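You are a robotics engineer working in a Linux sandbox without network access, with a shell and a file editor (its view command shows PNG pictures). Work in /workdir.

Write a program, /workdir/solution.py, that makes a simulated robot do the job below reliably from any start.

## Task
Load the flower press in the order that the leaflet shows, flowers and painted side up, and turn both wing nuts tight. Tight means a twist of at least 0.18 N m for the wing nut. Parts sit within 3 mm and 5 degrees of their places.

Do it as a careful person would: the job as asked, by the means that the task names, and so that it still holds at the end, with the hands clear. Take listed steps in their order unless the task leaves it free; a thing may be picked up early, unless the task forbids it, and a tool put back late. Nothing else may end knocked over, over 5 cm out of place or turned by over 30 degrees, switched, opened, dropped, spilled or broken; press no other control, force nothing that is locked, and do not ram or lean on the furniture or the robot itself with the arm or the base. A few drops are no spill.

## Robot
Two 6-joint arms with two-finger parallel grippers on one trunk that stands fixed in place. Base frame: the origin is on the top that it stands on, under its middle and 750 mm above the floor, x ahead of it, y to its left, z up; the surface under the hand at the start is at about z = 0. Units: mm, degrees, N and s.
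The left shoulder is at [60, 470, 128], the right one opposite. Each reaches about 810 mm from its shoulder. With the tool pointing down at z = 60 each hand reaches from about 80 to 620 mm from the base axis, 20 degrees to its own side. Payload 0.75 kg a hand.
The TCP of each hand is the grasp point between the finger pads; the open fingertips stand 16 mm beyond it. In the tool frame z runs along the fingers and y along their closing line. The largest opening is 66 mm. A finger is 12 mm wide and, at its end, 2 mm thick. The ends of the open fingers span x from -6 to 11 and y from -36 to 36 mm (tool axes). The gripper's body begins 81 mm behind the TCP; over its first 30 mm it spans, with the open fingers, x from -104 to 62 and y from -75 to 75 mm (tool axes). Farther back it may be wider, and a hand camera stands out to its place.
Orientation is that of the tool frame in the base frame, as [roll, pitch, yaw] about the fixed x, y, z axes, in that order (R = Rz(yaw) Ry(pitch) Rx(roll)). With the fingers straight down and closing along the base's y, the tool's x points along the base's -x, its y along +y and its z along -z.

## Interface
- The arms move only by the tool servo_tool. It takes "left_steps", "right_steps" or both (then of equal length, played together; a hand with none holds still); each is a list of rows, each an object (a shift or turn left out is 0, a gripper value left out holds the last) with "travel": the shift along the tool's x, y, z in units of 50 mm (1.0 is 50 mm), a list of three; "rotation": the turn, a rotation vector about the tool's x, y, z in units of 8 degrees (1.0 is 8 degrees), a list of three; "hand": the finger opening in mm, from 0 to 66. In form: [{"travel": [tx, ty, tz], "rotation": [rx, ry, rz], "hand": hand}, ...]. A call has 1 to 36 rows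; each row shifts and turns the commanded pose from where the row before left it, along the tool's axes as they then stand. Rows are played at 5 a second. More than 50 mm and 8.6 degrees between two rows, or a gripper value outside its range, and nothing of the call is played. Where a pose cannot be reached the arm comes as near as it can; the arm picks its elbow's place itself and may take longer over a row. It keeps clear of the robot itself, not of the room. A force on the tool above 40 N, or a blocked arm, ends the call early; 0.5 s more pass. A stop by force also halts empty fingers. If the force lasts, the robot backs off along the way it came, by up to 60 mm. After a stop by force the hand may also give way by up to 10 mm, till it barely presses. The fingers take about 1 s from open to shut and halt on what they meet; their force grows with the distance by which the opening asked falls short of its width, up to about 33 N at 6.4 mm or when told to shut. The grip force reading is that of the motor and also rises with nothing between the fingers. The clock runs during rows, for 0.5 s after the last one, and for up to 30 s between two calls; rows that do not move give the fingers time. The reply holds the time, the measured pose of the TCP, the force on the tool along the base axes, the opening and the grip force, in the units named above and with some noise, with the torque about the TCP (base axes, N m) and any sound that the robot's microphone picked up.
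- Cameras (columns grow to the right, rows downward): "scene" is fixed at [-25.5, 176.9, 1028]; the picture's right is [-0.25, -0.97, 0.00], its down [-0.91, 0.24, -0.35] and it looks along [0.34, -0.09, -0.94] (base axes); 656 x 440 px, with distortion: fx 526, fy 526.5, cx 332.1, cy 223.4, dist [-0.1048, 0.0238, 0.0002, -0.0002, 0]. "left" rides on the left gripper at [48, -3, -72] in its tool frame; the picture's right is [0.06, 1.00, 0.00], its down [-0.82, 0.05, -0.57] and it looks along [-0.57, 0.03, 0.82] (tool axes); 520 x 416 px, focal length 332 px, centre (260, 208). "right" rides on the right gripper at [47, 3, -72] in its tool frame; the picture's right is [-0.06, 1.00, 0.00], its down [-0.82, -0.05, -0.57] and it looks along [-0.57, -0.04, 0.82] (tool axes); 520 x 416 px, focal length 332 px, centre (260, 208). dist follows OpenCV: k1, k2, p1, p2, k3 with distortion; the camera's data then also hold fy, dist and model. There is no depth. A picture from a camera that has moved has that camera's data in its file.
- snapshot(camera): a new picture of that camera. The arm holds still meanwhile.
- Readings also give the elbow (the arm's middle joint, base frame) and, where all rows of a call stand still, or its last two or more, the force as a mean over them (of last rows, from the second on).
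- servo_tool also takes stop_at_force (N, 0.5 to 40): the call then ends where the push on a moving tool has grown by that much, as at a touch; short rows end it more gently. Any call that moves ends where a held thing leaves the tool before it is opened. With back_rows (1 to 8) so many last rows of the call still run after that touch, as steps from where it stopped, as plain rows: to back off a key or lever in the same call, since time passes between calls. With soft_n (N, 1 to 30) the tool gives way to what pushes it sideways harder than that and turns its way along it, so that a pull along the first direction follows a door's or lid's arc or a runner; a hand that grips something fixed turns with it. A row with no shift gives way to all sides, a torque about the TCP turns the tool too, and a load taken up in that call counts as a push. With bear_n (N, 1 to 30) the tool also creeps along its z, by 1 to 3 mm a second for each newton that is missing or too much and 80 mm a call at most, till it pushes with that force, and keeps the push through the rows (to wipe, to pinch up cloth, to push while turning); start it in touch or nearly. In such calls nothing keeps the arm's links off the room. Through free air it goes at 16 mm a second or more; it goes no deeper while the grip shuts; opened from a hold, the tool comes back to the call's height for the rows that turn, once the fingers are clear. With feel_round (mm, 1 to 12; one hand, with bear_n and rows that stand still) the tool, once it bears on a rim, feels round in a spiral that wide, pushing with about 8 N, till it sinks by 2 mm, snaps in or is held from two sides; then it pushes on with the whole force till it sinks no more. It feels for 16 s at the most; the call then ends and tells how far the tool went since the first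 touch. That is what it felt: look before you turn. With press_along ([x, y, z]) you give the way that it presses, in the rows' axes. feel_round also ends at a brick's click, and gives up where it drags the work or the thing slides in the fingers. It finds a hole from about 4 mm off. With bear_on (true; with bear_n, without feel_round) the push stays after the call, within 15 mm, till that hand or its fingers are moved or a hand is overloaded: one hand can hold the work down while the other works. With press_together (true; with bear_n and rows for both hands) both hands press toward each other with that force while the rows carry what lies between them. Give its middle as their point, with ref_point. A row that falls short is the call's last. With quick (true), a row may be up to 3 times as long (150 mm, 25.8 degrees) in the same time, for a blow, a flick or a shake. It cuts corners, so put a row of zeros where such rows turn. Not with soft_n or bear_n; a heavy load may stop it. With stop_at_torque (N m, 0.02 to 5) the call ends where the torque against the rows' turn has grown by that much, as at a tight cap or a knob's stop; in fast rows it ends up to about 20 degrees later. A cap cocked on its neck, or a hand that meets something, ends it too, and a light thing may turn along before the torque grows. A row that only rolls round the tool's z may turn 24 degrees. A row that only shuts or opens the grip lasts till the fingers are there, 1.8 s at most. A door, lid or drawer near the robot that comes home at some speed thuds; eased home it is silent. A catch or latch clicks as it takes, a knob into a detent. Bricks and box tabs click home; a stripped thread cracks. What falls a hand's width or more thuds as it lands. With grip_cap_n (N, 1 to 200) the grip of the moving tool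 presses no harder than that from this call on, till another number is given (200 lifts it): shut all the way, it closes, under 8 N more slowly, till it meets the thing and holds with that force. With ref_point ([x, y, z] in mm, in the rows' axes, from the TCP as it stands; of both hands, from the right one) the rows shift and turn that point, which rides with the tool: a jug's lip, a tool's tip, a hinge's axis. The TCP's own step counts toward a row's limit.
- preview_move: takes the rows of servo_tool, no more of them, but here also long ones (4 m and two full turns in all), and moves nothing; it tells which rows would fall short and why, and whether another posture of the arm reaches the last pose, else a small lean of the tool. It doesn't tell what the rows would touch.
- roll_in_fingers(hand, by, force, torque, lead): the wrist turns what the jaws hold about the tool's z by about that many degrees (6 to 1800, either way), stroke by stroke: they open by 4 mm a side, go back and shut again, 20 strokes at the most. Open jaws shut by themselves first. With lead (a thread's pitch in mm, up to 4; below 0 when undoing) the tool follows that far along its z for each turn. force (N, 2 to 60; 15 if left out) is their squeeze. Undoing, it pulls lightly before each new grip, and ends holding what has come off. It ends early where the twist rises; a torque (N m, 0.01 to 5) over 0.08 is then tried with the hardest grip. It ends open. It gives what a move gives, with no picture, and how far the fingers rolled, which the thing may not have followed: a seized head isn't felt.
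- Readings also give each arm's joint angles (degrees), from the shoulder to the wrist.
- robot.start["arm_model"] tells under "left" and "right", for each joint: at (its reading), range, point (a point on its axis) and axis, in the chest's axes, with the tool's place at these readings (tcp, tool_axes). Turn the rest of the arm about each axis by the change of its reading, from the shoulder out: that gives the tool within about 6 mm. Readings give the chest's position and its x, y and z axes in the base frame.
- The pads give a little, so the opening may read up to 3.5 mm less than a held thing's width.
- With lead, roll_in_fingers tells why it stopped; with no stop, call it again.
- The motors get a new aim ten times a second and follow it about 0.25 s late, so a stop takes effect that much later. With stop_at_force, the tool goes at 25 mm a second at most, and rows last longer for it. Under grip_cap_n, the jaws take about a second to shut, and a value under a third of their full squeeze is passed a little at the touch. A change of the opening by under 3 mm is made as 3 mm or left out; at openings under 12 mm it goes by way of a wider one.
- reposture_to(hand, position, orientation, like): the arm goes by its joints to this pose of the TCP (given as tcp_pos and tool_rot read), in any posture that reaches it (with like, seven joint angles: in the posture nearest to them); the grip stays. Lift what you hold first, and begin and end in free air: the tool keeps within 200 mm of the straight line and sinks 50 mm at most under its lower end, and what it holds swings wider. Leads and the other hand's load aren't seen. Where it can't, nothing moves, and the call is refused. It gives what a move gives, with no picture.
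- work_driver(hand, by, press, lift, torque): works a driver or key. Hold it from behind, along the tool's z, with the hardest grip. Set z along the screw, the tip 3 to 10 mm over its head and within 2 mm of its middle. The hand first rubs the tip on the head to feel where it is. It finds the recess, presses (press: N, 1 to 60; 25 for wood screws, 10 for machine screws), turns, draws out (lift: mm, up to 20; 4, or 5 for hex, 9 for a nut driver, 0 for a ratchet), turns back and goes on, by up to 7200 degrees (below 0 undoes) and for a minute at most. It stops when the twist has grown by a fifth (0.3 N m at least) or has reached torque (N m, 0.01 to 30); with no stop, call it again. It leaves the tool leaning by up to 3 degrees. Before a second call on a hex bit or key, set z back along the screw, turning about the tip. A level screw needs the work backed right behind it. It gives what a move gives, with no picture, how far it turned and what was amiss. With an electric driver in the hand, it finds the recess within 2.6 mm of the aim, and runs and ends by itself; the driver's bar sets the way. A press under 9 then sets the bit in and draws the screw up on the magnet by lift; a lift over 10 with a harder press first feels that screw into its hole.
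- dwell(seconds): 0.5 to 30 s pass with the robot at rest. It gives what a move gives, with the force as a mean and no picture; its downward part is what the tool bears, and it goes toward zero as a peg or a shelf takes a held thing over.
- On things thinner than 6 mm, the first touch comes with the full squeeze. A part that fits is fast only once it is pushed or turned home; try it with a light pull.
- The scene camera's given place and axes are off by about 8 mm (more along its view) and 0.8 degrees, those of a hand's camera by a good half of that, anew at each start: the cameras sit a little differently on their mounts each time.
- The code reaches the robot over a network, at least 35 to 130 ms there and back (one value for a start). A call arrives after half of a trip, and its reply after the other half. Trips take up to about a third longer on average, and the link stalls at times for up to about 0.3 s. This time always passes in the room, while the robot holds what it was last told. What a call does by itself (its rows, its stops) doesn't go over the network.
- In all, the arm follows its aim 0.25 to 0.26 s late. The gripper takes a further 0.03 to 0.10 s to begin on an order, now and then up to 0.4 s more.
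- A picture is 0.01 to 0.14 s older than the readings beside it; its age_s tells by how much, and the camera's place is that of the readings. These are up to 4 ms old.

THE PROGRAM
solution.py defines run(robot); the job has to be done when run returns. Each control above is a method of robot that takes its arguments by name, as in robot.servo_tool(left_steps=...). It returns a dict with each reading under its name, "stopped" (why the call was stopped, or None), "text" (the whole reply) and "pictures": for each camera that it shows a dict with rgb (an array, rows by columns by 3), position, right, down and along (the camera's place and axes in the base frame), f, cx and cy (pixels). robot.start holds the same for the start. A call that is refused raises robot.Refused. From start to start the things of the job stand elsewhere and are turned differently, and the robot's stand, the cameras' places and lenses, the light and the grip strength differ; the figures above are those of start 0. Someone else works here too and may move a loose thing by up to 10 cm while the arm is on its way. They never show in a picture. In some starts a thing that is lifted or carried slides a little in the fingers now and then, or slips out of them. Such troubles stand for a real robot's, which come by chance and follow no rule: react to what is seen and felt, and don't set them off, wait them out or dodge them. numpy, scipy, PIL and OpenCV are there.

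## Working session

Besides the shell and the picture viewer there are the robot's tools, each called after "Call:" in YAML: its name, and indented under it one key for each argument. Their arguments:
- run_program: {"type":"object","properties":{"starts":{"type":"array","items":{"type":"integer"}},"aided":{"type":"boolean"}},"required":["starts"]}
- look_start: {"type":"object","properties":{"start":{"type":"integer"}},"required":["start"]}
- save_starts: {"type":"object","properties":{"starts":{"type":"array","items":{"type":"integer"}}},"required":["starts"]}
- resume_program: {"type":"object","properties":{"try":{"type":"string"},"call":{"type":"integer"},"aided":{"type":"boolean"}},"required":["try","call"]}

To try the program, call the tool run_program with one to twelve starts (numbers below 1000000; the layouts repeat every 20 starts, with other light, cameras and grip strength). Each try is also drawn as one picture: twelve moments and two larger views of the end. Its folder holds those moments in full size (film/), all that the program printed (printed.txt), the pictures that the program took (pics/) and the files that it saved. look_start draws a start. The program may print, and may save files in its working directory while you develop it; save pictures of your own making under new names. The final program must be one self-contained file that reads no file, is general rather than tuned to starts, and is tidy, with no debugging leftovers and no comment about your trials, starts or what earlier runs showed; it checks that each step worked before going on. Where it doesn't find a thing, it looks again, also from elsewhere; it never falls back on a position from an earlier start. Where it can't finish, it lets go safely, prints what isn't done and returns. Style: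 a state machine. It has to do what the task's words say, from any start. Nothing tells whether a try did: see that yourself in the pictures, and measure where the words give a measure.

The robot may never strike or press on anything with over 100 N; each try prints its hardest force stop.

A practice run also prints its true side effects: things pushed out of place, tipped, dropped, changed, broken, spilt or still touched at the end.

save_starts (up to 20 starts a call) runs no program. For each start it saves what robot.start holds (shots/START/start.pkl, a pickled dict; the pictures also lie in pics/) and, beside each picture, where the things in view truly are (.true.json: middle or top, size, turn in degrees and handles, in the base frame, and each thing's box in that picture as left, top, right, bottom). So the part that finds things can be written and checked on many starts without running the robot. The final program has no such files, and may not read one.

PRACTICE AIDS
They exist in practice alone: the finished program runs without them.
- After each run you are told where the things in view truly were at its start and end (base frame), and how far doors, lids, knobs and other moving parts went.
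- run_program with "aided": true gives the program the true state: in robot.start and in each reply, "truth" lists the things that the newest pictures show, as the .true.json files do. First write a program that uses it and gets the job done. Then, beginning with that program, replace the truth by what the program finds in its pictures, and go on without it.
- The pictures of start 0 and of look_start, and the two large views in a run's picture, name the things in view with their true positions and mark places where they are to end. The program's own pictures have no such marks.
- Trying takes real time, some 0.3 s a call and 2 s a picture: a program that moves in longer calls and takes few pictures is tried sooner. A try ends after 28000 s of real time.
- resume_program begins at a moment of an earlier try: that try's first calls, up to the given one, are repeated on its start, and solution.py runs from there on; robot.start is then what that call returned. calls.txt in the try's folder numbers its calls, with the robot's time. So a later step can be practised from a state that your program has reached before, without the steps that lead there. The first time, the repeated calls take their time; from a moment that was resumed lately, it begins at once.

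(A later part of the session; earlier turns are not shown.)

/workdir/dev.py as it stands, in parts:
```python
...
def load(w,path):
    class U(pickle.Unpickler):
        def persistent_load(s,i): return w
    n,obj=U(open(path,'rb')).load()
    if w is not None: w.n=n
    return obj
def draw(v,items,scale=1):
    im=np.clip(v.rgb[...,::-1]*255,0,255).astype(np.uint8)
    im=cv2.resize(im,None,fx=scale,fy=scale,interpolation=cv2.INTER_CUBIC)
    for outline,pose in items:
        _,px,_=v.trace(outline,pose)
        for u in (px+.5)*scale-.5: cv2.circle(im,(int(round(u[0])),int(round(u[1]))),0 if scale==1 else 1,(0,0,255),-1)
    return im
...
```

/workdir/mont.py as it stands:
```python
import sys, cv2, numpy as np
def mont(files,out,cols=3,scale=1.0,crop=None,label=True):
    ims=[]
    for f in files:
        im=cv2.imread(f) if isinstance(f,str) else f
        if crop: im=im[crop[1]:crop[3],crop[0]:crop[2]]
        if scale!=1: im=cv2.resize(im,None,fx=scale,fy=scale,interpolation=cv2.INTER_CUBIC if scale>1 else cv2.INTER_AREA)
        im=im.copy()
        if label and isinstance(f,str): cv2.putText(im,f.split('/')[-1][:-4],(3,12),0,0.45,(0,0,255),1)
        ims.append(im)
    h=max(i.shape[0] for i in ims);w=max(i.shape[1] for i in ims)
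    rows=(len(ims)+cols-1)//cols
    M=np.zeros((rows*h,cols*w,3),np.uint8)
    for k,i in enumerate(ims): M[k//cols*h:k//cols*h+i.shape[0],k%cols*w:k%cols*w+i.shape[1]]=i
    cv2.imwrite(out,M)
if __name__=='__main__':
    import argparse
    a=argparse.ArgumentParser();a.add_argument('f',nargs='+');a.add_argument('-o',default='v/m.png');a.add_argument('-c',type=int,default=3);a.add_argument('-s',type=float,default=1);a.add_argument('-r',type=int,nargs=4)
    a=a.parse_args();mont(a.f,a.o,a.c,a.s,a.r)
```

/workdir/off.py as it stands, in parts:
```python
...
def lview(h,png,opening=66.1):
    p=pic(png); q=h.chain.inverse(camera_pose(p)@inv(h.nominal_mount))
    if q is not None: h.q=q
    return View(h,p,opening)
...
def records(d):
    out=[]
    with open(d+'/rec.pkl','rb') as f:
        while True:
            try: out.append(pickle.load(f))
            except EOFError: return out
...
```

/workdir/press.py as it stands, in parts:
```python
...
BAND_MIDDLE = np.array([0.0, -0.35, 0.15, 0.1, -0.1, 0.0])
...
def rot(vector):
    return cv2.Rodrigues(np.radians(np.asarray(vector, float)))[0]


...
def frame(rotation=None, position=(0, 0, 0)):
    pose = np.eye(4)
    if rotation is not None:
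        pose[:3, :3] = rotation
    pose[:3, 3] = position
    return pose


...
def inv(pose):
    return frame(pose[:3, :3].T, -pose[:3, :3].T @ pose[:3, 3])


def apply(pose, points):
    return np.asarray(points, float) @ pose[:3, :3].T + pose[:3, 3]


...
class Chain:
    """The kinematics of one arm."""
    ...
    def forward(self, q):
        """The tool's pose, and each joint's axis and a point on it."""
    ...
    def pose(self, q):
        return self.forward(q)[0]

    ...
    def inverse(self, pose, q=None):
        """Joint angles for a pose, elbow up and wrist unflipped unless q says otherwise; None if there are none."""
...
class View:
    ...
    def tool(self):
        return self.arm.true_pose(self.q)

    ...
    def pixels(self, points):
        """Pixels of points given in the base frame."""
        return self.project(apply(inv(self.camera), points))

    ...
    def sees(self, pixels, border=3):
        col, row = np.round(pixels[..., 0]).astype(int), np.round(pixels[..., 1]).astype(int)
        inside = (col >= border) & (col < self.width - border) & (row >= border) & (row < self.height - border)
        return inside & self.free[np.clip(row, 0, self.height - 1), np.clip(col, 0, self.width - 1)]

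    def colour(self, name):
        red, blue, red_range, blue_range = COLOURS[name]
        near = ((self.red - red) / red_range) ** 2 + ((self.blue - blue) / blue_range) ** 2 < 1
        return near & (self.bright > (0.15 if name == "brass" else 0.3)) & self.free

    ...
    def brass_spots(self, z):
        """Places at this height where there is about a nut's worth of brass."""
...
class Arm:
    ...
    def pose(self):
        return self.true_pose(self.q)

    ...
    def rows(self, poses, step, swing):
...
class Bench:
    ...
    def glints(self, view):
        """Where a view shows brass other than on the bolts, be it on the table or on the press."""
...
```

```bash
cd /workdir; for s in 0 16; do echo == $s; sed -n '/STATE fetch_nut/,$p' runs/041_start$s/out.txt | grep -v "STATE \(check_base\|fetch_base\|study\)" | cut -c1-200 | head -50; done
```

```text
== 0
STATE fetch_nut ('nut', 1) t 144 call 68 real 146 [269.68  -3.35  -6.08] [([274.0, -4.0, 41.0], -5.0, 0)]
  nut 154 [ 552.31 -220.12   -0.11   83.61  113.24    1.27] 0.92 133.0 [([356.0, -377.0, 12.0], -28.0, 90), ([549.0, -217.0, 6.0], 83.0, 114)]
  room 154 [ 541.52 -219.01    4.55] 0.0 0.5143038617886179 0.0
  before 158 [-2.15  0.21  2.94] 0.91 70.0
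  landed 175 [-0.53 -0.04 -1.73 -0.14  0.02 -0.17] [-0.5, -1.4, 2.8]
  gripped 12.5 [  3.87 -10.84  19.24] 13.3
STATE pass_nut ('nut', 1) t 183 call 86 real 177 [269.68  -3.35  -6.08] [([274.0, -4.0, 41.0], -5.0, 0)]
  pass 198 [-2.59  1.39  0.73  1.38 -1.51 -7.13] in tool [-0.81 -4.14 45.05  1.76 -1.72 -7.35] 1.0 38.0 12.8
  pass 205 [-0.5  -0.66 -0.63  2.51  4.34  0.83] in tool [3.6  0.32 4.93 2.7  4.26 1.3 ] 0.83 35.0 12.5
  held 210 [4.46 0.33 5.56 2.84 5.25 0.71] 0.82 46.0 [([356.0, -377.0, 12.0], -28.0, 90), ([277.0, -127.0, 106.0], -145.0, 39)]
STATE fit_nut ('nut', 1) t 210 call 97 real 209 [269.68  -3.35  -6.08] [([274.0, -4.0, 41.0], -5.0, 0)]
  hover 234 [-0.11  0.94  1.63  0.22] held [4.33 0.36 5.85 2.95 5.22 0.71]
  end [3.76] 0.74 40.0 [5.13 0.83 4.06 2.99 0.41 0.6 ]
  nut 243 [337.58  -9.78  91.16  83.88   0.54  -0.03] 0.91 61.0 0.8491663490853658 [([356.0, -377.0, 12.0], -28.0, 90), ([342.0, -10.0, 85.0], -95.0, 0)]
STATE fetch_nut ('nut', -1) t 243 call 111 real 240 [269.59  -6.16  -5.58] [([274.0, -3.0, 41.0], -5.0, 0)]
  nut 257 [ 346.53 -385.36   12.33  -27.38   85.77   11.76] 0.84 138.0 [([356.0, -377.0, 12.0], -28.0, 90), ([342.0, -10.0, 85.0], -95.0, 0)]
  room 257 [ 352.11 -374.99   11.46] 0.5350165142276423 0.005902248475609756 0.3165650406504065
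  before 260 [ 0.51 -0.27 -1.27] 0.83 68.0
  landed 275 [-3.12  3.64 -7.62 -1.32 -0.99  0.17] [4.9, 1.1, -3.4]
  gripped 12.5 [  5.89 -15.85  18.29] 8.7
STATE pass_nut ('nut', -1) t 278 call 131 real 276 [269.59  -6.16  -5.58] [([274.0, -3.0, 41.0], -5.0, 0)]
  pass 287 [-11.05   1.75   0.6    0.2   -1.11   5.3 ] in tool [ 6.66 -1.11 42.94  0.09 -1.53  5.29] 1.0 39.0 8.7
  pass 295 [-0.75 -0.4  -0.42 -0.68  0.   -0.05] in tool [ 2.49  0.2   3.77 -0.93 -0.16 -0.07] 0.85 34.0 8.7
  held 300 [ 3.19  0.01  3.83 -1.88 -0.72 -0.87] 0.85 46.0 [([274.0, -120.0, 102.0], -141.0, 43), ([342.0, -10.0, 85.0], -95.0, 0)]
STATE fit_nut ('nut', -1) t 300 call 141 real 304 [269.59  -6.16  -5.58] [([274.0, -3.0, 41.0], -5.0, 0)]
  hover 324 [ 0.28  0.19 -0.83 -0.06] held [ 2.83 -0.05  4.33 -1.7  -0.28 -0.88]
  end [6.24] 0.88 45.0 [ 2.69 -0.13  0.34 -2.4   0.83 -0.88]
  nut 334 [202.07   0.87  84.38  88.15   0.32  -0.14] 0.46 30.0 0.8141101371951219 [([205.0, 4.0, 85.0], -95.0, 0), ([341.0, -9.0, 85.0], -95.0, 0)]
  nut 336 [202.75   0.7   85.19  89.77   0.09  -0.07] 0.41 28.0 0.8277804242886179 [([205.0, 4.0, 85.0], -95.0, 0), ([341.0, -9.0, 85.0], -95.0, 0)]
TROUBLE 336 call 157 fit_nut the wing nut is not on its bolt None
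STATE fetch_nut ('nut', -1) t 345 call 162 real 348 [268.8   -4.13  -5.63] [([273.0, -3.0, 41.0], -5.0, 0)]
  nut 385 [ 201.04   17.16   27.06 -111.06   18.55   -5.37] 0.32 43.0 [([205.0, 4.0, 85.0], -95.0, 0), ([341.0, -9.0, 85.0], -95.0, 0)]
  nut 398 [212.99  10.88  28.67  97.82   8.02  -5.79] 0.36 48.0 [([205.0, 4.0, 85.0], -95.0, 0), ([341.0, -9.0, 85.0], -95.0, 0)]
  nut 436 [197.12  -8.92  28.14 -80.18  15.71  -4.69] 0.36 46.0 [([205.0, 4.0, 85.0], -95.0, 0), ([341.0, -9.0, 85.0], -95.0, 0)]
TROUBLE 447 call 235 fetch_nut no loose wing nut is to be seen None
STATE fetch_nut ('nut', -1) t 455 call 241 real 442 [269.04  -4.15  -5.62] [([273.0, -3.0, 41.0], -5.0, 0)]
  nut 491 [ 201.36   17.55   23.32 -112.86   22.84   10.44] 0.42 53.0 [([205.0, 4.0, 85.0], -95.0, 0), ([341.0, -9.0, 85.0], -95.0, 0)]
  nut 497 [210.22  19.24  25.89  99.1    6.22  -6.04] 0.44 56.0 [([205.0, 4.0, 85.0], -95.0, 0), ([341.0, -9.0, 85.0], -95.0, 0)]
  nut 534 [196.66  -5.86  32.01 -81.48  16.6   -6.05] 0.35 44.0 [([205.0, 4.0, 85.0], -95.0, 0), ([341.0, -9.0, 85.0], -95.0, 0)]
  nut 540 [204.44  -0.88  28.54 -86.75  14.36   4.95] 0.4 50.0 [([205.0, 4.0, 85.0], -95.0, 0), ([341.0, -9.0, 85.0], -95.0, 0)]
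  nut 546 [209.05   6.65  28.45  98.96  10.3   -3.05] 0.4 51.0 [([205.0, 4.0, 85.0], -95.0, 0), ([341.0, -9.0, 85.0], -95.0, 0)]
TROUBLE 552 call 310 fetch_nut no loose wing nut is to be seen None
STATE fetch_nut ('nut', -1) t 560 call 316 real 530 [269.13  -4.49  -5.62] [([273.0, -3.0, 41.0], -5.0, 0)]
  nut 595 [210.41  16.36  26.38 104.91  21.15 -16.7 ] 0.36 46.0 [([205.0, 4.0, 85.0], -95.0, 0), ([341.0, -9.0, 85.0], -95.0, 0)]
  nut 602 [ 207.34   -8.07   32.57 -109.09    7.25    2.15] 0.29 37.0 [([205.0, 4.0, 85.0], -95.0, 0), ([341.0, -9.0, 85.0], -95.0, 0)]
  nut 652 [204.38  -8.68  30.85  69.53  17.19   9.55] 0.35 46.0 [([205.0, 4.0, 85.0], -95.0, 0), ([341.0, -9.0, 85.0], -95.0, 0)]
  nut 658 [206.16  -0.56  28.38 -83.2   13.69   0.67] 0.28 35.0 [([205.0, 4.0, 85.0], -95.0, 0), ([341.0, -9.0, 85.0], -95.0, 0)]
  nut 663 [209.6    4.47  21.6   97.87   8.74  -4.05] 0.34 44.0 [([205.0, 4.0, 85.0], -95.0, 0), ([341.0, -9.0, 85.0], -95.0, 0)]
TROUBLE 669 call 393 fetch_nut no loose wing nut is to be seen None
STATE fetch_nut ('nut', -1) t 678 call 399 real 628 [269.13  -4.15  -5.64] [([273.0, -3.0, 41.0], -5.0, 0)]
== 16
STATE fetch_nut ('nut', 1) t 158 call 75 real 162 [278.32  -2.75  -2.95] [([287.0, -6.0, 41.0], 177.0, 0)]
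  nut 167 [ 420.53 -396.07    1.74 -174.81  112.65   -0.69] 0.98 155.0 [([360.0, -397.0, 9.0], 124.0, 75), ([425.0, -405.0, 6.0], -176.0, 114)]
  room 167 [ 421.46 -406.92    6.28] 0.0 0.4715018419715447 0.0
  before 170 [-0.33 -0.16  1.52] 0.92 73.0
  landed 182 [ 1.    0.6   0.5  -0.18  0.19 -0.23] [1.2, 0.2, -0.6]
  gripped 12.5 [ 1.41 10.25 16.08] 12.3
STATE pass_nut ('nut', 1) t 190 call 90 real 188 [278.32  -2.75  -2.95] [([287.0, -6.0, 41.0], 177.0, 0)]
  pass 197 [ 1.84  0.43  1.76 -5.21 -3.99 -0.46] in tool [ -0.1   -1.32  46.99   5.93  -8.36 178.71] 1.0 41.0 12.0
  pass 205 [ 0.19  0.77 -1.07 -0.49 -8.74  0.94] in tool [   1.73   -0.91    6.02  -13.19    0.67 -178.38] 0.93 40.0 11.4
  held 210 [   2.04   -0.06    6.77  -12.7     1.7  -178.02] 0.84 49.0 [([279.0, -131.0, 105.0], -141.0, 30)]
STATE fit_nut ('nut', 1) t 210 call 100 real 212 [278.32  -2.75  -2.95] [([287.0, -6.0, 41.0], 177.0, 0)]
TROUBLE 214 call 101 fit_nut the left hand cannot reach [345.  -6. 123.] None
STATE fetch_nut ('nut', 1) t 236 call 114 real 235 [277.81  -4.82  -2.43] [([287.0, -6.0, 41.0], 177.0, 0)]
  nut 249 [ 360.64 -391.47    9.07  122.75   75.06   26.19] 0.82 129.0 [([360.0, -397.0, 9.0], 124.0, 75), ([139.0, 167.0, 10.0], -89.0, 0)]
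  room 249 [ 350.33 -396.33    6.03] 0.06651740345528455 0.37175431910569107 0.0004017403455284553
  before 253 [-0.41  0.04 -0.05] 0.83 58.0
  landed 268 [-0.5   3.25 -8.02 -1.51 -0.29  0.02] [4.7, 0.8, 3.2]
  gripped 12.5 [ 3.09  7.7  17.17] 11.2
STATE pass_nut ('nut', 1) t 271 call 133 real 268 [277.81  -4.82  -2.43] [([287.0, -6.0, 41.0], 177.0, 0)]
  pass 279 [ 6.76 -0.6  -4.28 -1.38  1.49 22.46] in tool [   3.45   -1.61   53.27    2.08    1.77 -157.94] 0.71 27.0 11.2
  pass 290 [ 1.45  0.65 -2.64 -2.15  3.27  5.69] in tool [   4.02   -1.27    6.41    4.9     3.29 -174.38] 0.6 24.0 11.2
  held 295 [  2.15  -0.68   4.94   5.59  -2.15 178.84] 0.44 22.0 [([276.0, -125.0, 99.0], -93.0, 33), ([139.0, 167.0, 10.0], -89.0, 0)]
STATE fit_nut ('nut', 1) t 295 call 144 real 298 [277.81  -4.82  -2.43] [([287.0, -6.0, 41.0], 177.0, 0)]
  hover 322 [ 0.17  0.34  1.12 -0.01] held [  2.26  -0.73   4.58   5.86  -2.1  178.84]
  end [6.27] 0.34 15.0 [  2.99  -0.56   6.25 -22.59  -2.08 177.29]
  nut 332 [345.95  -8.48  86.07 126.13   0.11  -0.06] 0.33 21.0 0.0 [([346.0, -23.0, 26.0], -156.0, 0), ([139.0, 167.0, 10.0], -89.0, 0)]
  nut 335 [345.4   -7.76  84.52 115.11   0.06  -0.05] 0.25 17.0 0.0 [([346.0, -23.0, 26.0], -156.0, 0), ([139.0, 167.0, 10.0], -89.0, 0)]
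TROUBLE 335 call 161 fit_nut the wing nut is not on its bolt None
STATE fetch_nut ('nut', 1) t 344 call 167 real 349 [277.49  -4.74  -2.4 ] [([287.0, -6.0, 41.0], 177.0, 0)]
  nut 365 [ 308.37 -206.25   16.36 -101.19   26.44    9.76] 0.34 44.0 [([346.0, -23.0, 26.0], -156.0, 0), ([139.0, 167.0, 10.0], -89.0, 0)]
  nut 371 [ 318.15 -241.44   15.45  -87.38   21.85   -0.03] 0.35 46.0 [([346.0, -23.0, 26.0], -156.0, 0), ([139.0, 167.0, 10.0], -89.0, 0)]
  nut 376 [ 336.92  -20.23   31.01 -155.65    1.26   -1.09] 0.83 108.0 [([346.0, -23.0, 26.0], -156.0, 0), ([139.0, 167.0, 10.0], -89.0, 0)]
  before 380 [-0.27 -0.21  1.72] 0.96 68.0
  landed 392 [ 0.7   0.76  1.83 -0.4   0.3   0.08] [1.7, 2.4, 0.6]
  gripped 36.3 [ 1.79 -0.77  2.17] 32.9
  held 395 [ 1.94 -0.11  1.02  0.85  0.62  0.76] 0.98 50.0 [([344.0, -25.0, 41.0], -156.0, 1), ([139.0, 167.0, 10.0], -89.0, 0)]
STATE fit_nut ('nut', 1) t 395 call 202 real 393 [277.49  -4.74  -2.4 ] [([286.0, -7.0, 41.0], 176.0, 0)]
  hover 414 [-0.78  0.47  0.47 -0.12] held [ 1.87 -0.12  1.32  0.97  0.45  0.75]
  end [5.97] 0.96 49.0 [ 1.89 -0.09  0.58  1.54  0.82  0.74]
  nut 423 [344.2   -9.55  90.39  86.74   0.59   0.15] 0.97 64.0 0.6983295223577236 [([353.0, -12.0, 85.0], 86.0, 0), ([139.0, 167.0, 10.0], -89.0, 0)]
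STATE fetch_nut ('nut', -1) t 423 call 215 real 424 [276.4   -3.47  -3.39] [([285.0, -8.0, 41.0], 176.0, 0)]
  nut 462 [ 309.91 -245.     13.76  -53.26   35.23    1.26] 0.36 50.0 [([353.0, -12.0, 85.0], 86.0, 0), ([139.0, 167.0, 10.0], -89.0, 0)]
  nut 467 [ 314.67 -196.29   19.68  -92.9    24.41   -4.4 ] 0.37 50.0 [([353.0, -12.0, 85.0], 86.0, 0), ([139.0, 167.0, 10.0], -89.0, 0)]
TROUBLE 518 call 284 fetch_nut no loose wing nut is to be seen None
STATE fetch_nut ('nut', -1) t 525 call 289 real 507 [276.35  -6.17  -3.04] [([285.0, -8.0, 41.0], 176.0, 0)]
TROUBLE 585 call 334 fetch_nut no loose wing nut is to be seen None
STATE fetch_nut ('nut', -1) t 591 call 339 real 565 [276.01  -6.06  -3.  ] [([285.0, -8.0, 41.0], 176.0, 0)]
  nut 607 [ 314.99 -195.37   13.57  -91.69   26.09   -4.68] 0.34 47.0 [([139.0, 167.0, 10.0], -89.0, 0)]
  nut 613 [ 312.33 -243.21   18.41  -67.72   21.64    2.58] 0.34 47.0 [([139.0, 167.0, 10.0], -89.0, 0)]
TROUBLE 663 call 392 fetch_nut no loose wing nut is to be seen None
```

```bash
cd /workdir; for s in 4 19; do echo == $s; sed -n '/STATE fetch_nut/,$p' runs/041_start$s/out.txt | grep -v "STATE \(check_base\|fetch_base\|study\)" | cut -c1-180 | head -75; done
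```

```text
== 4
STATE fetch_nut ('nut', 1) t 158 call 75 real 163 [273.76   4.47  -7.72] [([269.0, 2.0, 41.0], -8.0, 0)]
  nut 168 [ 405.67 -392.24   11.6   -27.93   91.04    0.21] 0.96 156.0 [([402.0, -389.0, 12.0], -28.0, 90), ([551.0, -210.0, 6.0], 99.0, 114)]
  room 168 [ 411.19 -381.81   11.82] 0.6612947789634146 0.0 0.43875762195121953
  before 171 [ 0.04 -0.53 -0.21] 0.93 76.0
  landed 188 [ 0.36  0.06  1.91  0.33  0.37 -0.24] [-0.8, 1.2, -1.9]
  gripped 12.5 [  2.12 -11.79  10.39] 12.2
STATE pass_nut ('nut', 1) t 195 call 92 real 194 [273.76   4.47  -7.72] [([269.0, 2.0, 41.0], -8.0, 0)]
  pass 204 [ 0.37  0.06 -1.38 -0.95  0.53 -0.5 ] in tool [-4.48 -0.17 46.41 -0.49 -0.   -0.93] 0.95 38.0 12.2
  pass 218 [-0.87 -0.73 -1.6  -1.05  0.3   0.09] in tool [ 4.25  0.45  6.41 -0.99  0.58  0.1 ] 0.95 39.0 12.2
  held 223 [ 3.51 -0.16  7.7  -0.89  1.15 -0.34] 0.89 50.0 [([268.0, -131.0, 106.0], -148.0, 40), ([551.0, -210.0, 6.0], 99.0, 114)]
STATE fit_nut ('nut', 1) t 223 call 104 real 230 [273.76   4.47  -7.72] [([269.0, 2.0, 41.0], -8.0, 0)]
  hover 254 [-0.38  0.59 -1.32 -0.26] held [ 3.47 -0.11  7.93 -1.35  0.81 -0.33]
  end [6.19] 0.94 51.0 [ 3.46 -0.08  4.22 -1.2   0.13 -0.32]
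  nut 264 [341.01  -5.09  90.25 -98.22   0.33   0.11] 0.94 63.0 0.8237439659552845 [([336.0, -8.0, 85.0], -98.0, 0), ([551.0, -210.0, 6.0], 99.0, 114)]
STATE fetch_nut ('nut', -1) t 264 call 120 real 272 [273.59   4.81  -7.93] [([268.0, 2.0, 41.0], -8.0, 0)]
  nut 278 [ 563.36 -205.9     3.54   99.22  113.41    0.51] 0.97 143.0 [([336.0, -8.0, 85.0], -98.0, 0), ([551.0, -210.0, 6.0], 99.0, 114)]
  room 278 [ 552.67 -207.68    8.23] 0.0 0.5450711382113821 0.0
  before 284 [-0.28  0.07  0.77] 0.85 67.0
  landed 296 [ 0.69 -0.1   1.17 -0.13 -0.02  0.07] [-7.3, -4.6, -0.2]
  gripped 12.5 [  1.8  -10.76  15.49] 11.2
STATE pass_nut ('nut', -1) t 303 call 138 real 308 [273.59   4.81  -7.93] [([268.0, 2.0, 41.0], -8.0, 0)]
  pass 318 [ 2.34  0.6  -1.86 -1.25 16.25 -5.56] in tool [-6.76 -2.8  48.08 -0.81 15.97 -5.89] 0.95 42.0 11.2
  pass 333 [-1.68 -0.72 -0.89 -1.   -0.9   0.88] in tool [ 5.11  0.74  6.02 -0.9  -0.65  0.99] 0.85 35.0 11.6
  pass 340 [-0.31 -0.28 -0.54  0.04  0.07  0.15] in tool [ 3.27  1.15  4.99  0.03  0.1  -0.03] 0.93 39.0 11.6
  held 346 [ 2.57 -0.17  2.29 -1.6   0.76 -0.31] 0.9 46.0 [([336.0, -8.0, 85.0], -98.0, 0), ([265.0, -131.0, 111.0], -151.0, 25)]
STATE fit_nut ('nut', -1) t 346 call 154 real 363 [273.59   4.81  -7.93] [([268.0, 2.0, 41.0], -8.0, 0)]
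TROUBLE 356 call 156 fit_nut the right arm was stopped on its way stopped in row 6 (left hand): the arm was blocked (hand on the other arm); the commanded pose is now the measured 
STATE fetch_nut ('nut', -1) t 379 call 169 real 397 [272.97   3.63  -7.96] [([268.0, 2.0, 41.0], -8.0, 0)]
  nut 436 [124.94 169.35  15.75  89.9    0.6    0.58] 0.83 106.0 [([336.0, -8.0, 85.0], -98.0, 0), ([122.0, 168.0, 10.0], -91.0, 0)]
  before 440 [ 0.34 -0.13 -0.68] 0.97 70.0
  landed 455 [ 0.29  0.7   1.57 -0.24  0.2  -0.03] [0.3, 1.6, -0.3]
  gripped 36.3 [ 2.2  -0.71  2.43] 33.7
  held 458 [ 1.82  0.03  3.44 -0.53  1.23 -0.02] 0.98 52.0 [([336.0, -8.0, 85.0], -98.0, 0), ([120.0, 175.0, 29.0], -90.0, 1)]
STATE fit_nut ('nut', -1) t 458 call 223 real 460 [272.97   3.63  -7.96] [([268.0, 2.0, 41.0], -8.0, 0)]
  hover 468 [ 0.74  0.29 -1.8   0.12] held [ 1.79  0.02  3.36 -0.69  1.64 -0.02]
  end [7.06] 0.96 49.0 [ 1.71 -0.1  -0.04 -2.03  0.55  0.03]
  nut 478 [205.5   13.46  89.5  -98.13   0.4   -0.18] 0.94 59.0 0.8039904090447154 [([335.0, -8.0, 85.0], -98.0, 0), ([201.0, 12.0, 85.0], -98.0, 0)]
STATE tighten None t 478 call 234 real 481 [273.5    4.2   -8.07] [([268.0, 2.0, 41.0], -8.0, 0)]
stopped early
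== 19
STATE fetch_nut ('nut', 1) t 210 call 102 real 205 [272.12   5.97  -9.11] [([272.0, 4.0, 41.0], 171.0, 0)]
  nut 219 [ 476.02 -490.28   10.22    1.45   92.28   14.14] 0.99 160.0 [([321.0, -498.0, 10.0], -88.0, 93), ([474.0, -485.0, 12.0], 1.0, 90)]
  room 219 [ 475.6  -478.49   10.69] 0.6401263973577236 0.0 0.4000317581300813
  before 222 [0.09 0.03 0.5 ] 0.9 76.0
  landed 237 [-4.24  0.73 -5.88 -0.   -0.91 -0.04] [3.7, -0.4, 6.1]
  gripped 12.5 [  7.04 -12.52  18.24] 8.6
STATE pass_nut ('nut', 1) t 240 call 119 real 234 [272.12   5.97  -9.11] [([272.0, 4.0, 41.0], 171.0, 0)]
  pass 250 [-9.04  2.17  1.65  0.46  3.72  1.78] in tool [ 0.11 -2.22 45.05  0.08  2.43  2.04] 0.97 38.0 8.6
  pass 258 [-0.8  -0.57 -0.26 -0.61  0.27  0.66] in tool [ 3.17 -1.1   3.43 -0.85  0.08  0.81] 1.0 39.0 8.6
  held 263 [ 3.84 -0.27  3.99 -1.4  -0.5   0.27] 0.95 52.0 [([321.0, -499.0, 9.0], -88.0, 93), ([269.0, -125.0, 95.0], -144.0, 39)]
STATE fit_nut ('nut', 1) t 263 call 129 real 261 [272.12   5.97  -9.11] [([272.0, 4.0, 41.0], 171.0, 0)]
  hover 297 [-1.77  1.59  3.26 -0.08] held [ 3.56 -0.28  4.73 -1.46 -0.99  0.28]
  end [6.43] 0.94 48.0 [ 3.16 -0.24 -0.84 -0.95  0.18  0.25]
  nut 306 [339.07  -6.52  84.56 102.43   0.05  -0.04] 0.33 21.0 0.7678290142276423 [([321.0, -499.0, 9.0], -88.0, 93), ([341.0, -2.0, 85.0], -99.0, 0)]
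  nut 309 [339.04  -8.39  84.48 -97.98   0.06   0.05] 0.27 19.0 0.6450060340447155 [([321.0, -499.0, 9.0], -88.0, 93), ([341.0, -2.0, 85.0], -99.0, 0)]
TROUBLE 309 call 148 fit_nut the wing nut is not on its bolt None
STATE fetch_nut ('nut', 1) t 319 call 154 real 324 [273.24   1.73  -2.44] [([273.0, 0.0, 41.0], 178.0, 0)]
  nut 334 [ 317.23 -498.61    7.21  -85.97   93.68  -24.03] 0.85 131.0 [([321.0, -499.0, 9.0], -88.0, 93), ([341.0, -2.0, 85.0], -99.0, 0)]
  room 334 [ 329.   -498.12    7.97] 0.021189024390243904 0.5357517149390244 0.0
  before 338 [-0.29 -1.08  0.13] 0.66 47.0
  landed 360 [-0.42  3.84 -5.82 -1.14  0.01 -0.03] [-4.7, -1.0, 8.8]
  gripped 12.5 [  2.92 -15.98  18.27] 8.6
STATE pass_nut ('nut', 1) t 364 call 176 real 364 [273.24   1.73  -2.44] [([273.0, 0.0, 41.0], 178.0, 0)]
  pass 372 [ -6.82   2.06   1.01   0.42   3.82 -21.07] in tool [ -3.25   0.63  45.51   0.63   2.15 -20.85] 1.0 40.0 8.6
  pass 383 [-1.26 -1.14 -0.32  0.3  -1.2   0.15] in tool [ 3.68 -0.73  5.96  0.37 -1.33  0.3 ] 0.95 38.0 8.6
  held 388 [ 4.01 -0.16  6.1  -0.13 -1.29 -0.17] 0.96 52.0 [([271.0, -126.0, 95.0], -162.0, 38), ([341.0, -2.0, 85.0], -99.0, 0)]
STATE fit_nut ('nut', 1) t 388 call 187 real 396 [273.24   1.73  -2.44] [([273.0, 0.0, 41.0], 178.0, 0)]
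  hover 413 [ 0.82 -0.46 -0.18  0.2 ] held [ 4.25 -0.34  5.39 -0.62 -0.4  -0.17]
  end [-8.72] 0.69 36.0 [ 3.48  0.09  2.39  0.61  1.45 -0.2 ]
  hover 439 [-0.76  0.35 -3.15 -0.09] held [ 3.87  0.01  1.95  1.08  0.76 -0.21]
  end [-9.28] 0.98 51.0 [ 3.99 -0.15  1.52  1.45  0.34 -0.23]
  hover 466 [-1.61  2.02  5.02  0.01] held [ 4.05 -0.14  1.39  1.45  0.47 -0.22]
  end [17.33] 0.28 8.0 [ 5.47  0.34  3.92  1.51  7.63 -0.13]
  nut 475 [ 341.57   -0.25   83.81 -175.35    0.04   -0.03] 0.31 21.0 0.30776803861788615 [([402.0, -1.0, 10.0], 0.0, 0), ([341.0, 5.0, 85.0], -160.0, 0)]
  nut 478 [ 339.93   -1.25   90.67 -170.43    0.24    0.05] 0.38 24.0 0.25337112550813007 [([402.0, -1.0, 10.0], 0.0, 0), ([341.0, 5.0, 85.0], -160.0, 0)]
TROUBLE 478 call 225 fit_nut the wing nut is not on its bolt None
STATE fetch_nut ('nut', 1) t 488 call 231 real 518 [273.04   7.54  -0.7 ] [([273.0, 6.0, 41.0], 180.0, 0)]
  nut 511 [ 401.7    -1.03   15.9  -179.9     0.75    0.7 ] 0.92 124.0 [([402.0, -1.0, 10.0], 0.0, 0), ([341.0, 5.0, 85.0], -155.0, 0)]
  before 514 [0.11 0.03 0.46] 0.99 72.0
  landed 536 [ -1.05  -1.37 -11.56   0.12  -0.55  -0.46] [-10.4, -15.4, 9.6]
  gripped 36.3 [ 3.69  1.43 15.52] 35.6
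  held 539 [ 4.36  0.03 10.59 -0.23  1.42 -0.24] 0.9 52.0 [([399.0, -6.0, 14.0], 0.0, 2), ([340.0, 5.0, 85.0], -100.0, 0)]
STATE fit_nut ('nut', 1) t 539 call 262 real 565 [273.04   7.54  -0.7 ] [([272.0, 6.0, 41.0], 180.0, 0)]
  hover 554 [ 0.21  0.49  0.04 -0.01] held [ 4.3  -0.02 10.66 -0.07  1.11 -0.25]
  end [20.17] 0.76 44.0 [ 4.51 -0.   10.18  0.1   0.27 -0.26]
  nut 563 [336.38  10.79  89.97 139.56   0.02   0.01] 0.21 15.0 0.13573583587398375 [([409.0, -48.0, 7.0], -102.0, 90), ([324.0, 23.0, 85.0], -91.0, 0)]
  nut 566 [336.89  10.8   85.19 121.14   0.04  -0.02] 0.31 19.0 0.2471290650406504 [([409.0, -48.0, 7.0], -102.0, 90), ([324.0, 23.0, 85.0], -91.0, 0)]
TROUBLE 566 call 276 fit_nut the wing nut is not on its bolt None
TROUBLE 595 call 292 fetch_base the press was missed None
STATE fetch_nut ('nut', 1) t 641 call 318 real 658 [256.99  17.1    4.84] [([257.0, 15.0, 41.0], -175.0, 0)]
  nut 654 [415.18 -48.39   6.    78.14  89.69 -15.6 ] 0.94 141.0 [([409.0, -48.0, 7.0], -102.0, 90), ([325.0, 21.0, 85.0], -91.0, 0)]
  room 654 [403.63 -45.98   5.94] 0.0 0.6255351244918699 0.0
  before 656 [ 0.03 -0.37  0.24] 0.92 68.0
  landed 674 [-1.46 -3.44 -2.54  0.36 -0.36  0.01] [2.2, 1.5, 7.4]
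  gripped 12.5 [ 4.05 -8.27 14.5 ] 13.2
STATE pass_nut ('nut', 1) t 682 call 338 real 692 [256.99  17.1    4.84] [([257.0, 15.0, 41.0], -175.0, 0)]
  pass 696 [ -8.12   1.31   1.65   0.63   1.06 -12.45] in tool [ -2.61   1.6   42.59   0.72  -0.53 -12.41] 1.0 39.0 8.8
  pass 710 [-0.61 -0.75 -1.5  -0.44 -0.37 -0.16] in tool [ 1.69 -2.39  4.13 -0.44 -0.47 -0.15] 1.0 39.0 8.8
  held 716 [ 2.11 -0.02  5.27 -0.94  0.49 -0.29] 0.91 50.0 [([271.0, -125.0, 98.0], 25.0, 41), ([325.0, 21.0, 85.0], -91.0, 0)]
STATE fit_nut ('nut', 1) t 716 call 351 real 735 [256.99  17.1    4.84] [([257.0, 15.0, 41.0], -175.0, 0)]
  hover 744 [ 0.49  0.15 -0.98 -0.01] held [ 2.41 -0.17  4.93 -0.86  0.22 -0.29]
  end [-8.25] 0.69 37.0 [ 1.99  0.07  3.27  0.04 -0.7  -0.31]
  hover 754 [ 0.07  0.1  -3.9  -0.26] held [ 2.69  0.05  2.03  0.22 -0.37 -0.31]
  end [-9.9] 0.96 51.0 [ 2.69  0.02  1.51  0.84 -0.45 -0.32]
  hover 780 [-0.7  -0.03 -4.12 -0.14] held [ 2.77  0.04  1.4   0.87 -0.49 -0.32]
  end [-9.81] 0.96 51.0 [ 2.7  -0.01  1.41  1.09 -0.47 -0.33]
  hover 806 [-1.13  2.91 10.54 -0.45] held [ 2.8  -0.01  1.25  1.1  -0.49 -0.33]
  end [17.01] 0.53 10.0 [ 2.79  0.07  3.23  1.12 -5.35 -0.38]
  nut 815 [ 327.58   25.03   90.39 -157.52    0.58    0.  ] 0.94 66.0 0.8903677591463415 [([386.0, 67.0, 8.0], -43.0, 95), ([328.0, 24.0, 85.0], -157.0, 0)]
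STATE fetch_nut ('nut', -1) t 815 call 394 real 859 [259.34  19.3    2.06] [([260.0, 22.0, 41.0], -179.0, 0)]
  nut 877 [392.35  75.82   3.43 139.63 113.83   0.54] 0.94 147.0 [([389.0, 70.0, 6.0], -40.0, 114), ([328.0, 24.0, 85.0], -157.0, 0)]
  room 877 [385.4   67.57   8.2 ] 0.0 0.6003334603658537 0.0
  before 880 [ 0.26 -0.04 -0.33] 0.94 72.0
  landed 898 [ 0.43 -0.75 -0.43  0.03  0.24  0.55] [1.0, -0.3, 4.0]
  gripped 12.5 [ 2.11 11.53 17.19] 10.4
```

```bash
cd /workdir; ls runs/041_start16/n* | head -14 | xargs -n1 basename | tr '\n' ' '; python3 mont.py runs/041_start16/n0[6-9]* runs/041_start16/n1[0-1]* runs/041_start19/n0[1-2]* runs/041_start19/n0[67]* runs/041_start0/n0[78]* -o v/m.png -c 6 -s 0.7; python3 - <<'E'
from off import *
for i,(n,k,r) in enumerate(records('runs/041_start19'),1):
    if 118<i<150 and not isinstance(r,str):
        b=[(t['centre'],t['yaw']) for t in (r.get('truth') or []) if 'base' in t['name']]
        print(i,n[:5],k.get('camera') or ('L' if 'left_steps' in k else 'R'),r.get('time_s'),r.get('left_tcp_pos'),r.get('left_tool_rot'),r.get('left_wrist_force'),b)
E
```

```text
n01_nut.png n02_before.png n03_pass.png n04_pass.png n05_held.png n06_nut.png n07_before.png n08_pass.png n09_pass.png n10_held.png n11_nut.png n12_nut.png n13_nut.png n14_nut.png 119 servo R 240.4 [265.3, 204.2, 196.4] [-176.7, 1.4, 91.9] [0.7, -1.6, 0.1] [([272.0, 4.0, 41.0], 171.0)]
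120 servo R 246.7 [265.3, 204.3, 196.6] [-176.7, 1.4, 91.9] [-0.1, -0.6, -0.2] [([272.0, 4.0, 41.0], 171.0)]
121 servo L 249.7 [256.9, -91.2, 134.7] [-176.8, 37.6, 129.4] [-1.4, 6.7, 0.3] [([272.0, 4.0, 41.0], 171.0)]
122 snaps left None None None None [([272.0, 4.0, 41.0], 171.0)]
123 servo L 254.1 [270.6, -111.4, 88.4] [-176.0, 33.6, 131.6] [-0.1, 3.2, -2.7] [([272.0, 4.0, 41.0], 171.0)]
124 servo L 257.5 [272.0, -115.3, 103.9] [-175.8, 34.9, 131.5] [1.8, -3.9, -1.4] [([272.0, 4.0, 41.0], 171.0)]
125 snaps left None None None None [([272.0, 4.0, 41.0], 171.0)]
126 servo L 259.4 [271.6, -115.7, 104.5] [-175.8, 35.0, 131.6] [1.7, -5.6, -0.4] [([272.0, 4.0, 41.0], 171.0)]
127 servo R 261.2 [271.5, -115.7, 104.6] [-175.8, 35.0, 131.6] [1.5, -5.2, 0.4] [([272.0, 4.0, 41.0], 171.0)]
128 servo R 262.8 [271.5, -115.6, 104.8] [-175.8, 35.0, 131.6] [1.4, -4.0, -0.2] [([272.0, 4.0, 41.0], 171.0)]
129 snaps left None None None None [([272.0, 4.0, 41.0], 171.0)]
130 servo R 270.9 [247.8, -123.3, 105.5] [-177.2, 35.1, 126.4] [-6.9, 5.2, -0.7] [([272.0, 4.0, 41.0], 171.0)]
131 servo R 273.1 [272.5, -114.8, 106.0] [-175.7, 35.0, 131.6] [0.3, 2.6, -0.8] [([272.0, 4.0, 41.0], 171.0)]
132 servo L 275.9 [340.7, -2.2, 117.2] [-179.8, -3.6, 171.6] [-8.6, 14.6, -4.0] [([272.0, 4.0, 41.0], 171.0)]
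133 snaps left None None None None [([272.0, 4.0, 41.0], 171.0)]
134 snaps right None None None None [([272.0, 4.0, 41.0], 171.0)]
135 servo L 280.0 [341.9, -2.6, 95.2] [-179.3, -3.7, 172.2] [-3.5, 4.6, -5.2] [([272.0, 4.0, 41.0], 172.0)]
136 servo L 283.4 [343.3, -1.5, 104.7] [-178.4, -2.9, 172.1] [6.6, -9.0, -0.8] [([276.0, 4.0, 47.0], 173.0)]
137 servo L 286.8 [342.8, -3.8, 117.1] [-177.8, -2.2, 171.5] [-6.4, 11.2, -5.0] [([280.0, -1.0, 55.0], 174.0)]
138 servo L 290.2 [344.2, -4.4, 106.5] [-178.2, -2.7, 172.2] [11.0, -16.6, 1.3] [([278.0, -1.0, 49.0], 174.0)]
139 servo L 293.7 [344.5, -4.1, 109.0] [-178.2, -2.5, 172.1] [-0.6, 2.1, -4.6] [([279.0, -2.0, 50.0], 176.0)]
140 servo L 297.1 [344.7, -2.8, 106.7] [-178.2, -2.7, 172.0] [10.8, -16.2, 1.4] [([278.0, -2.0, 49.0], 177.0)]
141 servo L 300.3 [344.4, -0.8, 91.9] [-179.9, -3.9, 172.2] [-8.0, 16.6, 5.5] [([273.0, 0.0, 41.0], 178.0)]
142 snaps left None None None None [([273.0, 0.0, 41.0], 178.0)]
143 servo L 302.0 [341.3, -4.3, 87.2] [-179.9, -4.0, 171.8] [-2.0, 3.4, 1.9] [([273.0, 0.0, 41.0], 178.0)]
144 servo L 303.4 [341.3, -4.0, 121.0] [179.6, -4.4, 171.6] [-6.7, 11.8, -2.5] [([273.0, 0.0, 41.0], 178.0)]
145 servo L 305.9 [339.1, -4.1, 108.3] [-176.7, -2.5, 122.0] [10.3, -16.7, 1.8] [([273.0, 0.0, 41.0], 178.0)]
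146 snaps left None None None None [([273.0, 0.0, 41.0], 178.0)]
147 servo L 309.0 [337.9, -3.8, 107.1] [-179.9, -4.1, 171.5] [3.8, -5.8, -1.7] [([273.0, 0.0, 41.0], 178.0)]
148 snaps left None None None None [([273.0, 0.0, 41.0], 178.0)]
149 servo R 310.6 [337.6, -3.9, 107.8] [-179.8, -4.1, 171.5] [3.8, -5.8, -1.7] [([273.0, 0.0, 41.0], 178.0)]
```

View /workdir/v/m.png

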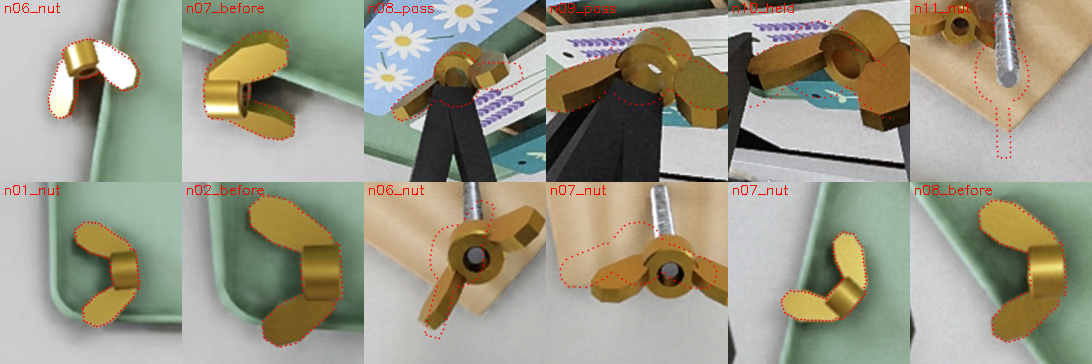

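```bash
cd /workdir; cat > t32.py <<'E'
import sys
from off import *
for d in sys.argv[1:]:
    st=pickle.load(open(d+'/start.pkl','rb'))
    ch={s:Chain(st,s) for s in ('left','right')}; aim={s:ch[s].tool.copy() for s in ch}
    res={s:[] for s in ch}; plain={s:[] for s in ch}
    for i,(n,k,r) in enumerate(records(d),1):
        if isinstance(r,str) or n=='snapshot': continue
        if n=='reposture_to' or r.get('stopped'): break
        s='left' if 'left_steps' in k else 'right'; rows=k[s+'_steps']
        for x in rows: aim[s]=aim[s]@frame(rot(np.array(x.get('rotation',[0,0,0]))*8),np.array(x.get('travel',[0,0,0]))*50)
        q=np.array(r[s+'_joint angles'])[Chain.MOVING]; qc=ch[s].inverse(aim[s],q)
        if qc is None: continue
        tr=np.array([x.get('travel',[0,0,0]) for x in rows])
        shake=len(rows)>=13 and all(tr[-j]@tr[-j-1]<0 for j in range(3,9))
        e=q-(qc-BAND_MIDDLE); dz=(ch[s].pose(q)-ch[s].pose(qc-BAND_MIDDLE))[2,3]
        (res if shake else plain)[s].append(np.r_[e,dz])
    for s in ch:
        a=np.array(res[s]); p=np.array(plain[s])
        if len(a): print(d[-8:],s[0],len(a),'shake mean',a.mean(0)[[0,1,2,3,4,6]],'dz',np.round(a[:,6]).astype(int)[:14])
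        print('             plain lo',np.percentile(p,5,axis=0)[:5],'hi',np.percentile(p,95,axis=0)[:5])
E
python3 t32.py runs/041_*
```

```text
1_start0 l 12 shake mean [-0.02  0.47 -0.53 -0.34  0.43 -2.02] dz [-7 -6 -3 -6 -6 15 -6 -7 -3 -3 -3 10]
             plain lo [-0.34 -0.58 -2.33 -0.59 -0.62] hi [0.25 1.31 0.64 0.9  1.11]
1_start0 r 5 shake mean [ 0.1  -0.17  0.54  0.58 -0.1  -1.98] dz [-5 -2 -6  2  2]
             plain lo [-0.45 -1.69 -0.37 -0.6  -0.93] hi [0.66 0.84 2.19 0.97 0.47]
1_start1 l 8 shake mean [ 0.09 -0.1   0.21 -0.73 -0.13 -0.32] dz [-3 -4 -2  8 -5 -4 -1 10]
             plain lo [-0.38 -1.18 -0.14 -0.87 -0.85] hi [0.32 0.76 1.12 0.61 0.28]
1_start1 r 4 shake mean [ 0.06 -0.03  0.63  0.94 -0.46 -2.93] dz [-1 -1 -5 -5]
             plain lo [-0.21 -1.66 -0.4  -0.51 -0.63] hi [0.27 0.92 0.91 1.12 0.35]
_start11 l 19 shake mean [ 0.13  0.57 -0.23 -0.41  0.14 -4.53] dz [ -4  -8  -3  -8  -4  -4  -8  -4   9  -9 -12  -9  -3  -7]
             plain lo [-0.59 -0.81 -0.72 -0.57 -0.45] hi [0.35 1.54 0.86 0.46 0.41]
_start11 r 4 shake mean [-0.13 -0.16  0.56  1.22 -0.29 -1.42] dz [-2 -2 -1 -1]
             plain lo [-0.5  -1.09 -0.35 -0.36 -0.59] hi [0.24 0.55 0.99 1.24 0.24]
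_start12 l 7 shake mean [ 0.18  0.27 -0.62 -0.11  0.55  0.2 ] dz [-3 -5 -1 -3 -1 -1 14]
             plain lo [-0.59 -0.98 -1.61 -0.28 -0.34] hi [0.35 1.31 0.73 0.71 0.98]
_start12 r 13 shake mean [-0.16  0.13  0.34  0.14 -0.28 -2.49] dz [-3 -4 -3 -3 -1 -2 -3 -5 -3 -5 -1 -5  6]
             plain lo [-1.16 -0.92 -0.89 -0.7  -0.67] hi [0.17 0.94 1.17 1.34 0.67]
_start16 l 12 shake mean [ 0.02  0.23  0.19 -0.22 -0.09 -3.59] dz [-6 -7  0 -7 -5 -6 -6 -9 -3 -1 -5 11]
             plain lo [-1.05 -1.02 -0.61 -0.44 -0.68] hi [0.32 0.99 1.33 1.16 0.26]
_start16 r 11 shake mean [-0.04  0.01  0.35  0.37 -0.27 -1.77] dz [-2 -3  0 -2 -3 -4 -4 -2 -4 -4  9]
             plain lo [-0.82 -1.04 -0.5  -0.26 -0.68] hi [0.13 0.92 1.07 1.12 0.37]
             plain lo [-0.15 -1.15 -0.3  -0.17 -0.49] hi [0.3  0.26 1.13 0.45 0.15]
             plain lo [-0.54 -0.96 -0.56 -0.54 -0.4 ] hi [0.31 0.87 1.13 0.36 0.51]
1_start4 l 16 shake mean [ 0.07  0.47  0.26 -0.6  -0.02 -6.46] dz [ -9 -11  -7  -8  -5  -6  -7 -11  -6   8  -5 -12  -4  -5]
             plain lo [-0.41 -0.76 -0.71 -0.79 -0.87] hi [0.36 1.18 1.1  0.43 0.66]
1_start4 r 5 shake mean [-0.14  0.04  0.23  0.75 -0.08 -1.69] dz [-1 -2  0 -4 -1]
             plain lo [-0.53 -1.08 -0.68 -0.35 -0.6 ] hi [0.18 0.86 0.81 0.98 0.45]
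1_start9 l 6 shake mean [ 0.03  0.14 -0.05 -0.39  0.01 -1.27] dz [-7 -4 -1 -3 -2  9]
             plain lo [-0.45 -1.22 -0.83 -0.38 -0.65] hi [0.28 0.77 1.25 0.71 0.37]
1_start9 r 11 shake mean [ 0.08  0.11 -0.11  0.12  0.18 -0.64] dz [-2 -3  0 -1  1  0 -2 -4 -4 -4 12]
             plain lo [-0.2  -0.93 -0.96 -0.6  -0.42] hi [0.3  1.4  0.72 0.83 0.61]
```

```bash
cd /workdir; cat > t33.py <<'E'
import sys
from off import *
A=[]
for di,d in enumerate(sys.argv[1:]):
    st=pickle.load(open(d+'/start.pkl','rb'))
    ch={s:Chain(st,s) for s in ('left','right')}; aim={s:ch[s].tool.copy() for s in ch}
    for i,(n,k,r) in enumerate(records(d),1):
        if isinstance(r,str) or n=='snapshot': continue
        if n=='reposture_to' or r.get('stopped'): break
        s='left' if 'left_steps' in k else 'right'; rows=k[s+'_steps']
        for x in rows: aim[s]=aim[s]@frame(rot(np.array(x.get('rotation',[0,0,0]))*8),np.array(x.get('travel',[0,0,0]))*50)
        q=np.array(r[s+'_joint angles'])[Chain.MOVING]; qc=ch[s].inverse(aim[s],q)
        if qc is None: continue
        tr=np.array([x.get('travel',[0,0,0]) for x in rows])
        shake=len(rows)>=13 and all(tr[-j]@tr[-j-1]<0 for j in range(3,9)) and not rows[-1]
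        if not shake and np.abs(tr).sum()<0.8: continue
        pose,axes,pts=ch[s].forward(q)
        # gravity torque proxies: a mass at the hand (60 mm behind the TCP), one at the wrist, one at the elbow
        ms=[apply(pose,[-10,0,-110]),pts[4],pts[2]]
        tau=[[np.cross(m-pts[j],-Z)@axes[j] for m in ms] for j in range(6)]
        dz=(pose-ch[s].pose(qc-BAND_MIDDLE))[2,3]
        A.append((di,s=='left',shake,q-qc,np.array(tau),dz,np.linalg.norm((pose[:3,3]-ch[s].shoulder)[:2]),r[s+'_gripper_width']))
pickle.dump(A,open('v/sag.pkl','wb'))
for left in (1,0):
    S=[a for a in A if a[1]==left and a[2]]
    print('left' if left else 'right',len(S))
    for j in range(1,5):
        e=np.array([a[3][j] for a in S]); t=np.array([a[4][j][0] for a in S])
        M=np.c_[np.ones(len(t)),t/100]; c=np.linalg.lstsq(M,e,rcond=None)[0]
        print(' joint',j,'mean',e.mean().round(2),'sd',e.std().round(2),'fit',c,'res',(e-M@c).std().round(2),'tau range',t.min().round(),t.max().round())
    for lo,hi in ((200,350),(350,450),(450,520),(520,620)):
        for sh in (1,0):
            z=np.array([a[5] for a in A if a[1]==left and a[2]==sh and lo<a[6]<hi])
            if len(z): print('  reach',lo,hi,'shake' if sh else 'plain',len(z),np.percentile(z,[1,10,50,90,99]))
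E
python3 t33.py runs/041_* runs/033_*
```

```text
left 70
 joint 1 mean 0.86 sd 0.3 fit [0.09 0.14] res 0.29 tau range 315.0 602.0
 joint 2 mean -0.15 sd 0.46 fit [-1.38  0.38] res 0.45 tau range 246.0 355.0
 joint 3 mean -0.53 sd 0.3 fit [-0.42 -1.09] res 0.27 tau range -14.0 35.0
 joint 4 mean 0.18 sd 0.33 fit [0.12 0.2 ] res 0.33 tau range -11.0 57.0
  reach 200 350 shake 1 [0.38 0.38 0.38 0.38 0.38]
  reach 200 350 plain 148 [-4.26 -2.27 -0.5   1.19  3.82]
  reach 350 450 plain 76 [-6.93 -4.23  1.06  3.28  7.52]
  reach 450 520 shake 10 [-7.37 -7.25 -3.18 -2.71 -1.46]
  reach 450 520 plain 150 [-13.32  -8.39   1.72   5.25   9.67]
  reach 520 620 shake 23 [-10.78  -7.72  -5.37  -1.21  -0.64]
  reach 520 620 plain 57 [-12.79  -1.65   3.19   8.96  14.63]
right 70
 joint 1 mean 0.41 sd 0.33 fit [-0.46  0.21] res 0.26 tau range 286.0 566.0
 joint 2 mean 0.19 sd 0.36 fit [ 0.38 -0.07] res 0.36 tau range 150.0 308.0
 joint 3 mean 0.28 sd 0.78 fit [ 0.3 -2.3] res 0.73 tau range -23.0 42.0
 joint 4 mean -0.05 sd 0.34 fit [-0.02 -0.7 ] res 0.32 tau range -62.0 18.0
  reach 200 350 shake 24 [-4.66 -1.75 -0.37  1.54  2.37]
  reach 200 350 plain 238 [-5.08 -1.96 -0.13  4.85  6.08]
  reach 350 450 shake 13 [-4.57 -4.23 -1.6   0.1   1.  ]
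  reach 350 450 plain 123 [-6.13 -4.38  2.51  6.01  7.51]
  reach 450 520 shake 18 [-5.21 -4.78 -3.1  -1.2  -1.14]
  reach 450 520 plain 207 [-12.22  -7.96   2.71   7.03   8.91]
  reach 520 620 shake 15 [-9.6  -7.2  -4.1  -2.24 -1.46]
  reach 520 620 plain 56 [-13.02 -10.76   4.28   8.17   9.42]
```

```bash
cd /workdir; cat > t34.py <<'E'
from off import *
J=load(None,'runs/041_start16/ck_215.pkl')
h=J.left; ims=[]
for png in sorted(glob.glob('runs/041_start16/pics/*left.png')):
    n=int(png.split('/')[-1][:3])
    v=lview(h,png)
    if v.q is None: continue
    u=v.pixels(np.array([139,167,10.]))
    if v.sees(u) and n>200 and apply(inv(v.camera),[139,167,10.])[2]>0 and len(ims)<6:
        u=u.astype(int); m=v.colour('brass')
        print(n,u,m[max(0,u[1]-30):u[1]+30,max(0,u[0]-30):u[0]+30].sum(),v.brass_spots(8.),J.glints(v))
        im=np.pad(draw(v,[]),((40,40),(40,40),(0,0)))[u[1]:u[1]+80,u[0]:u[0]+80]
        ims.append(cv2.resize(im,None,fx=2,fy=2))
cv2.imwrite('v/m.png',np.hstack(ims))
E
python3 t34.py
```

```text
242 [90 95] 599 [array([128.31, 169.08,   8.  ])] [array([128.31, 169.08,   8.  ])]
```

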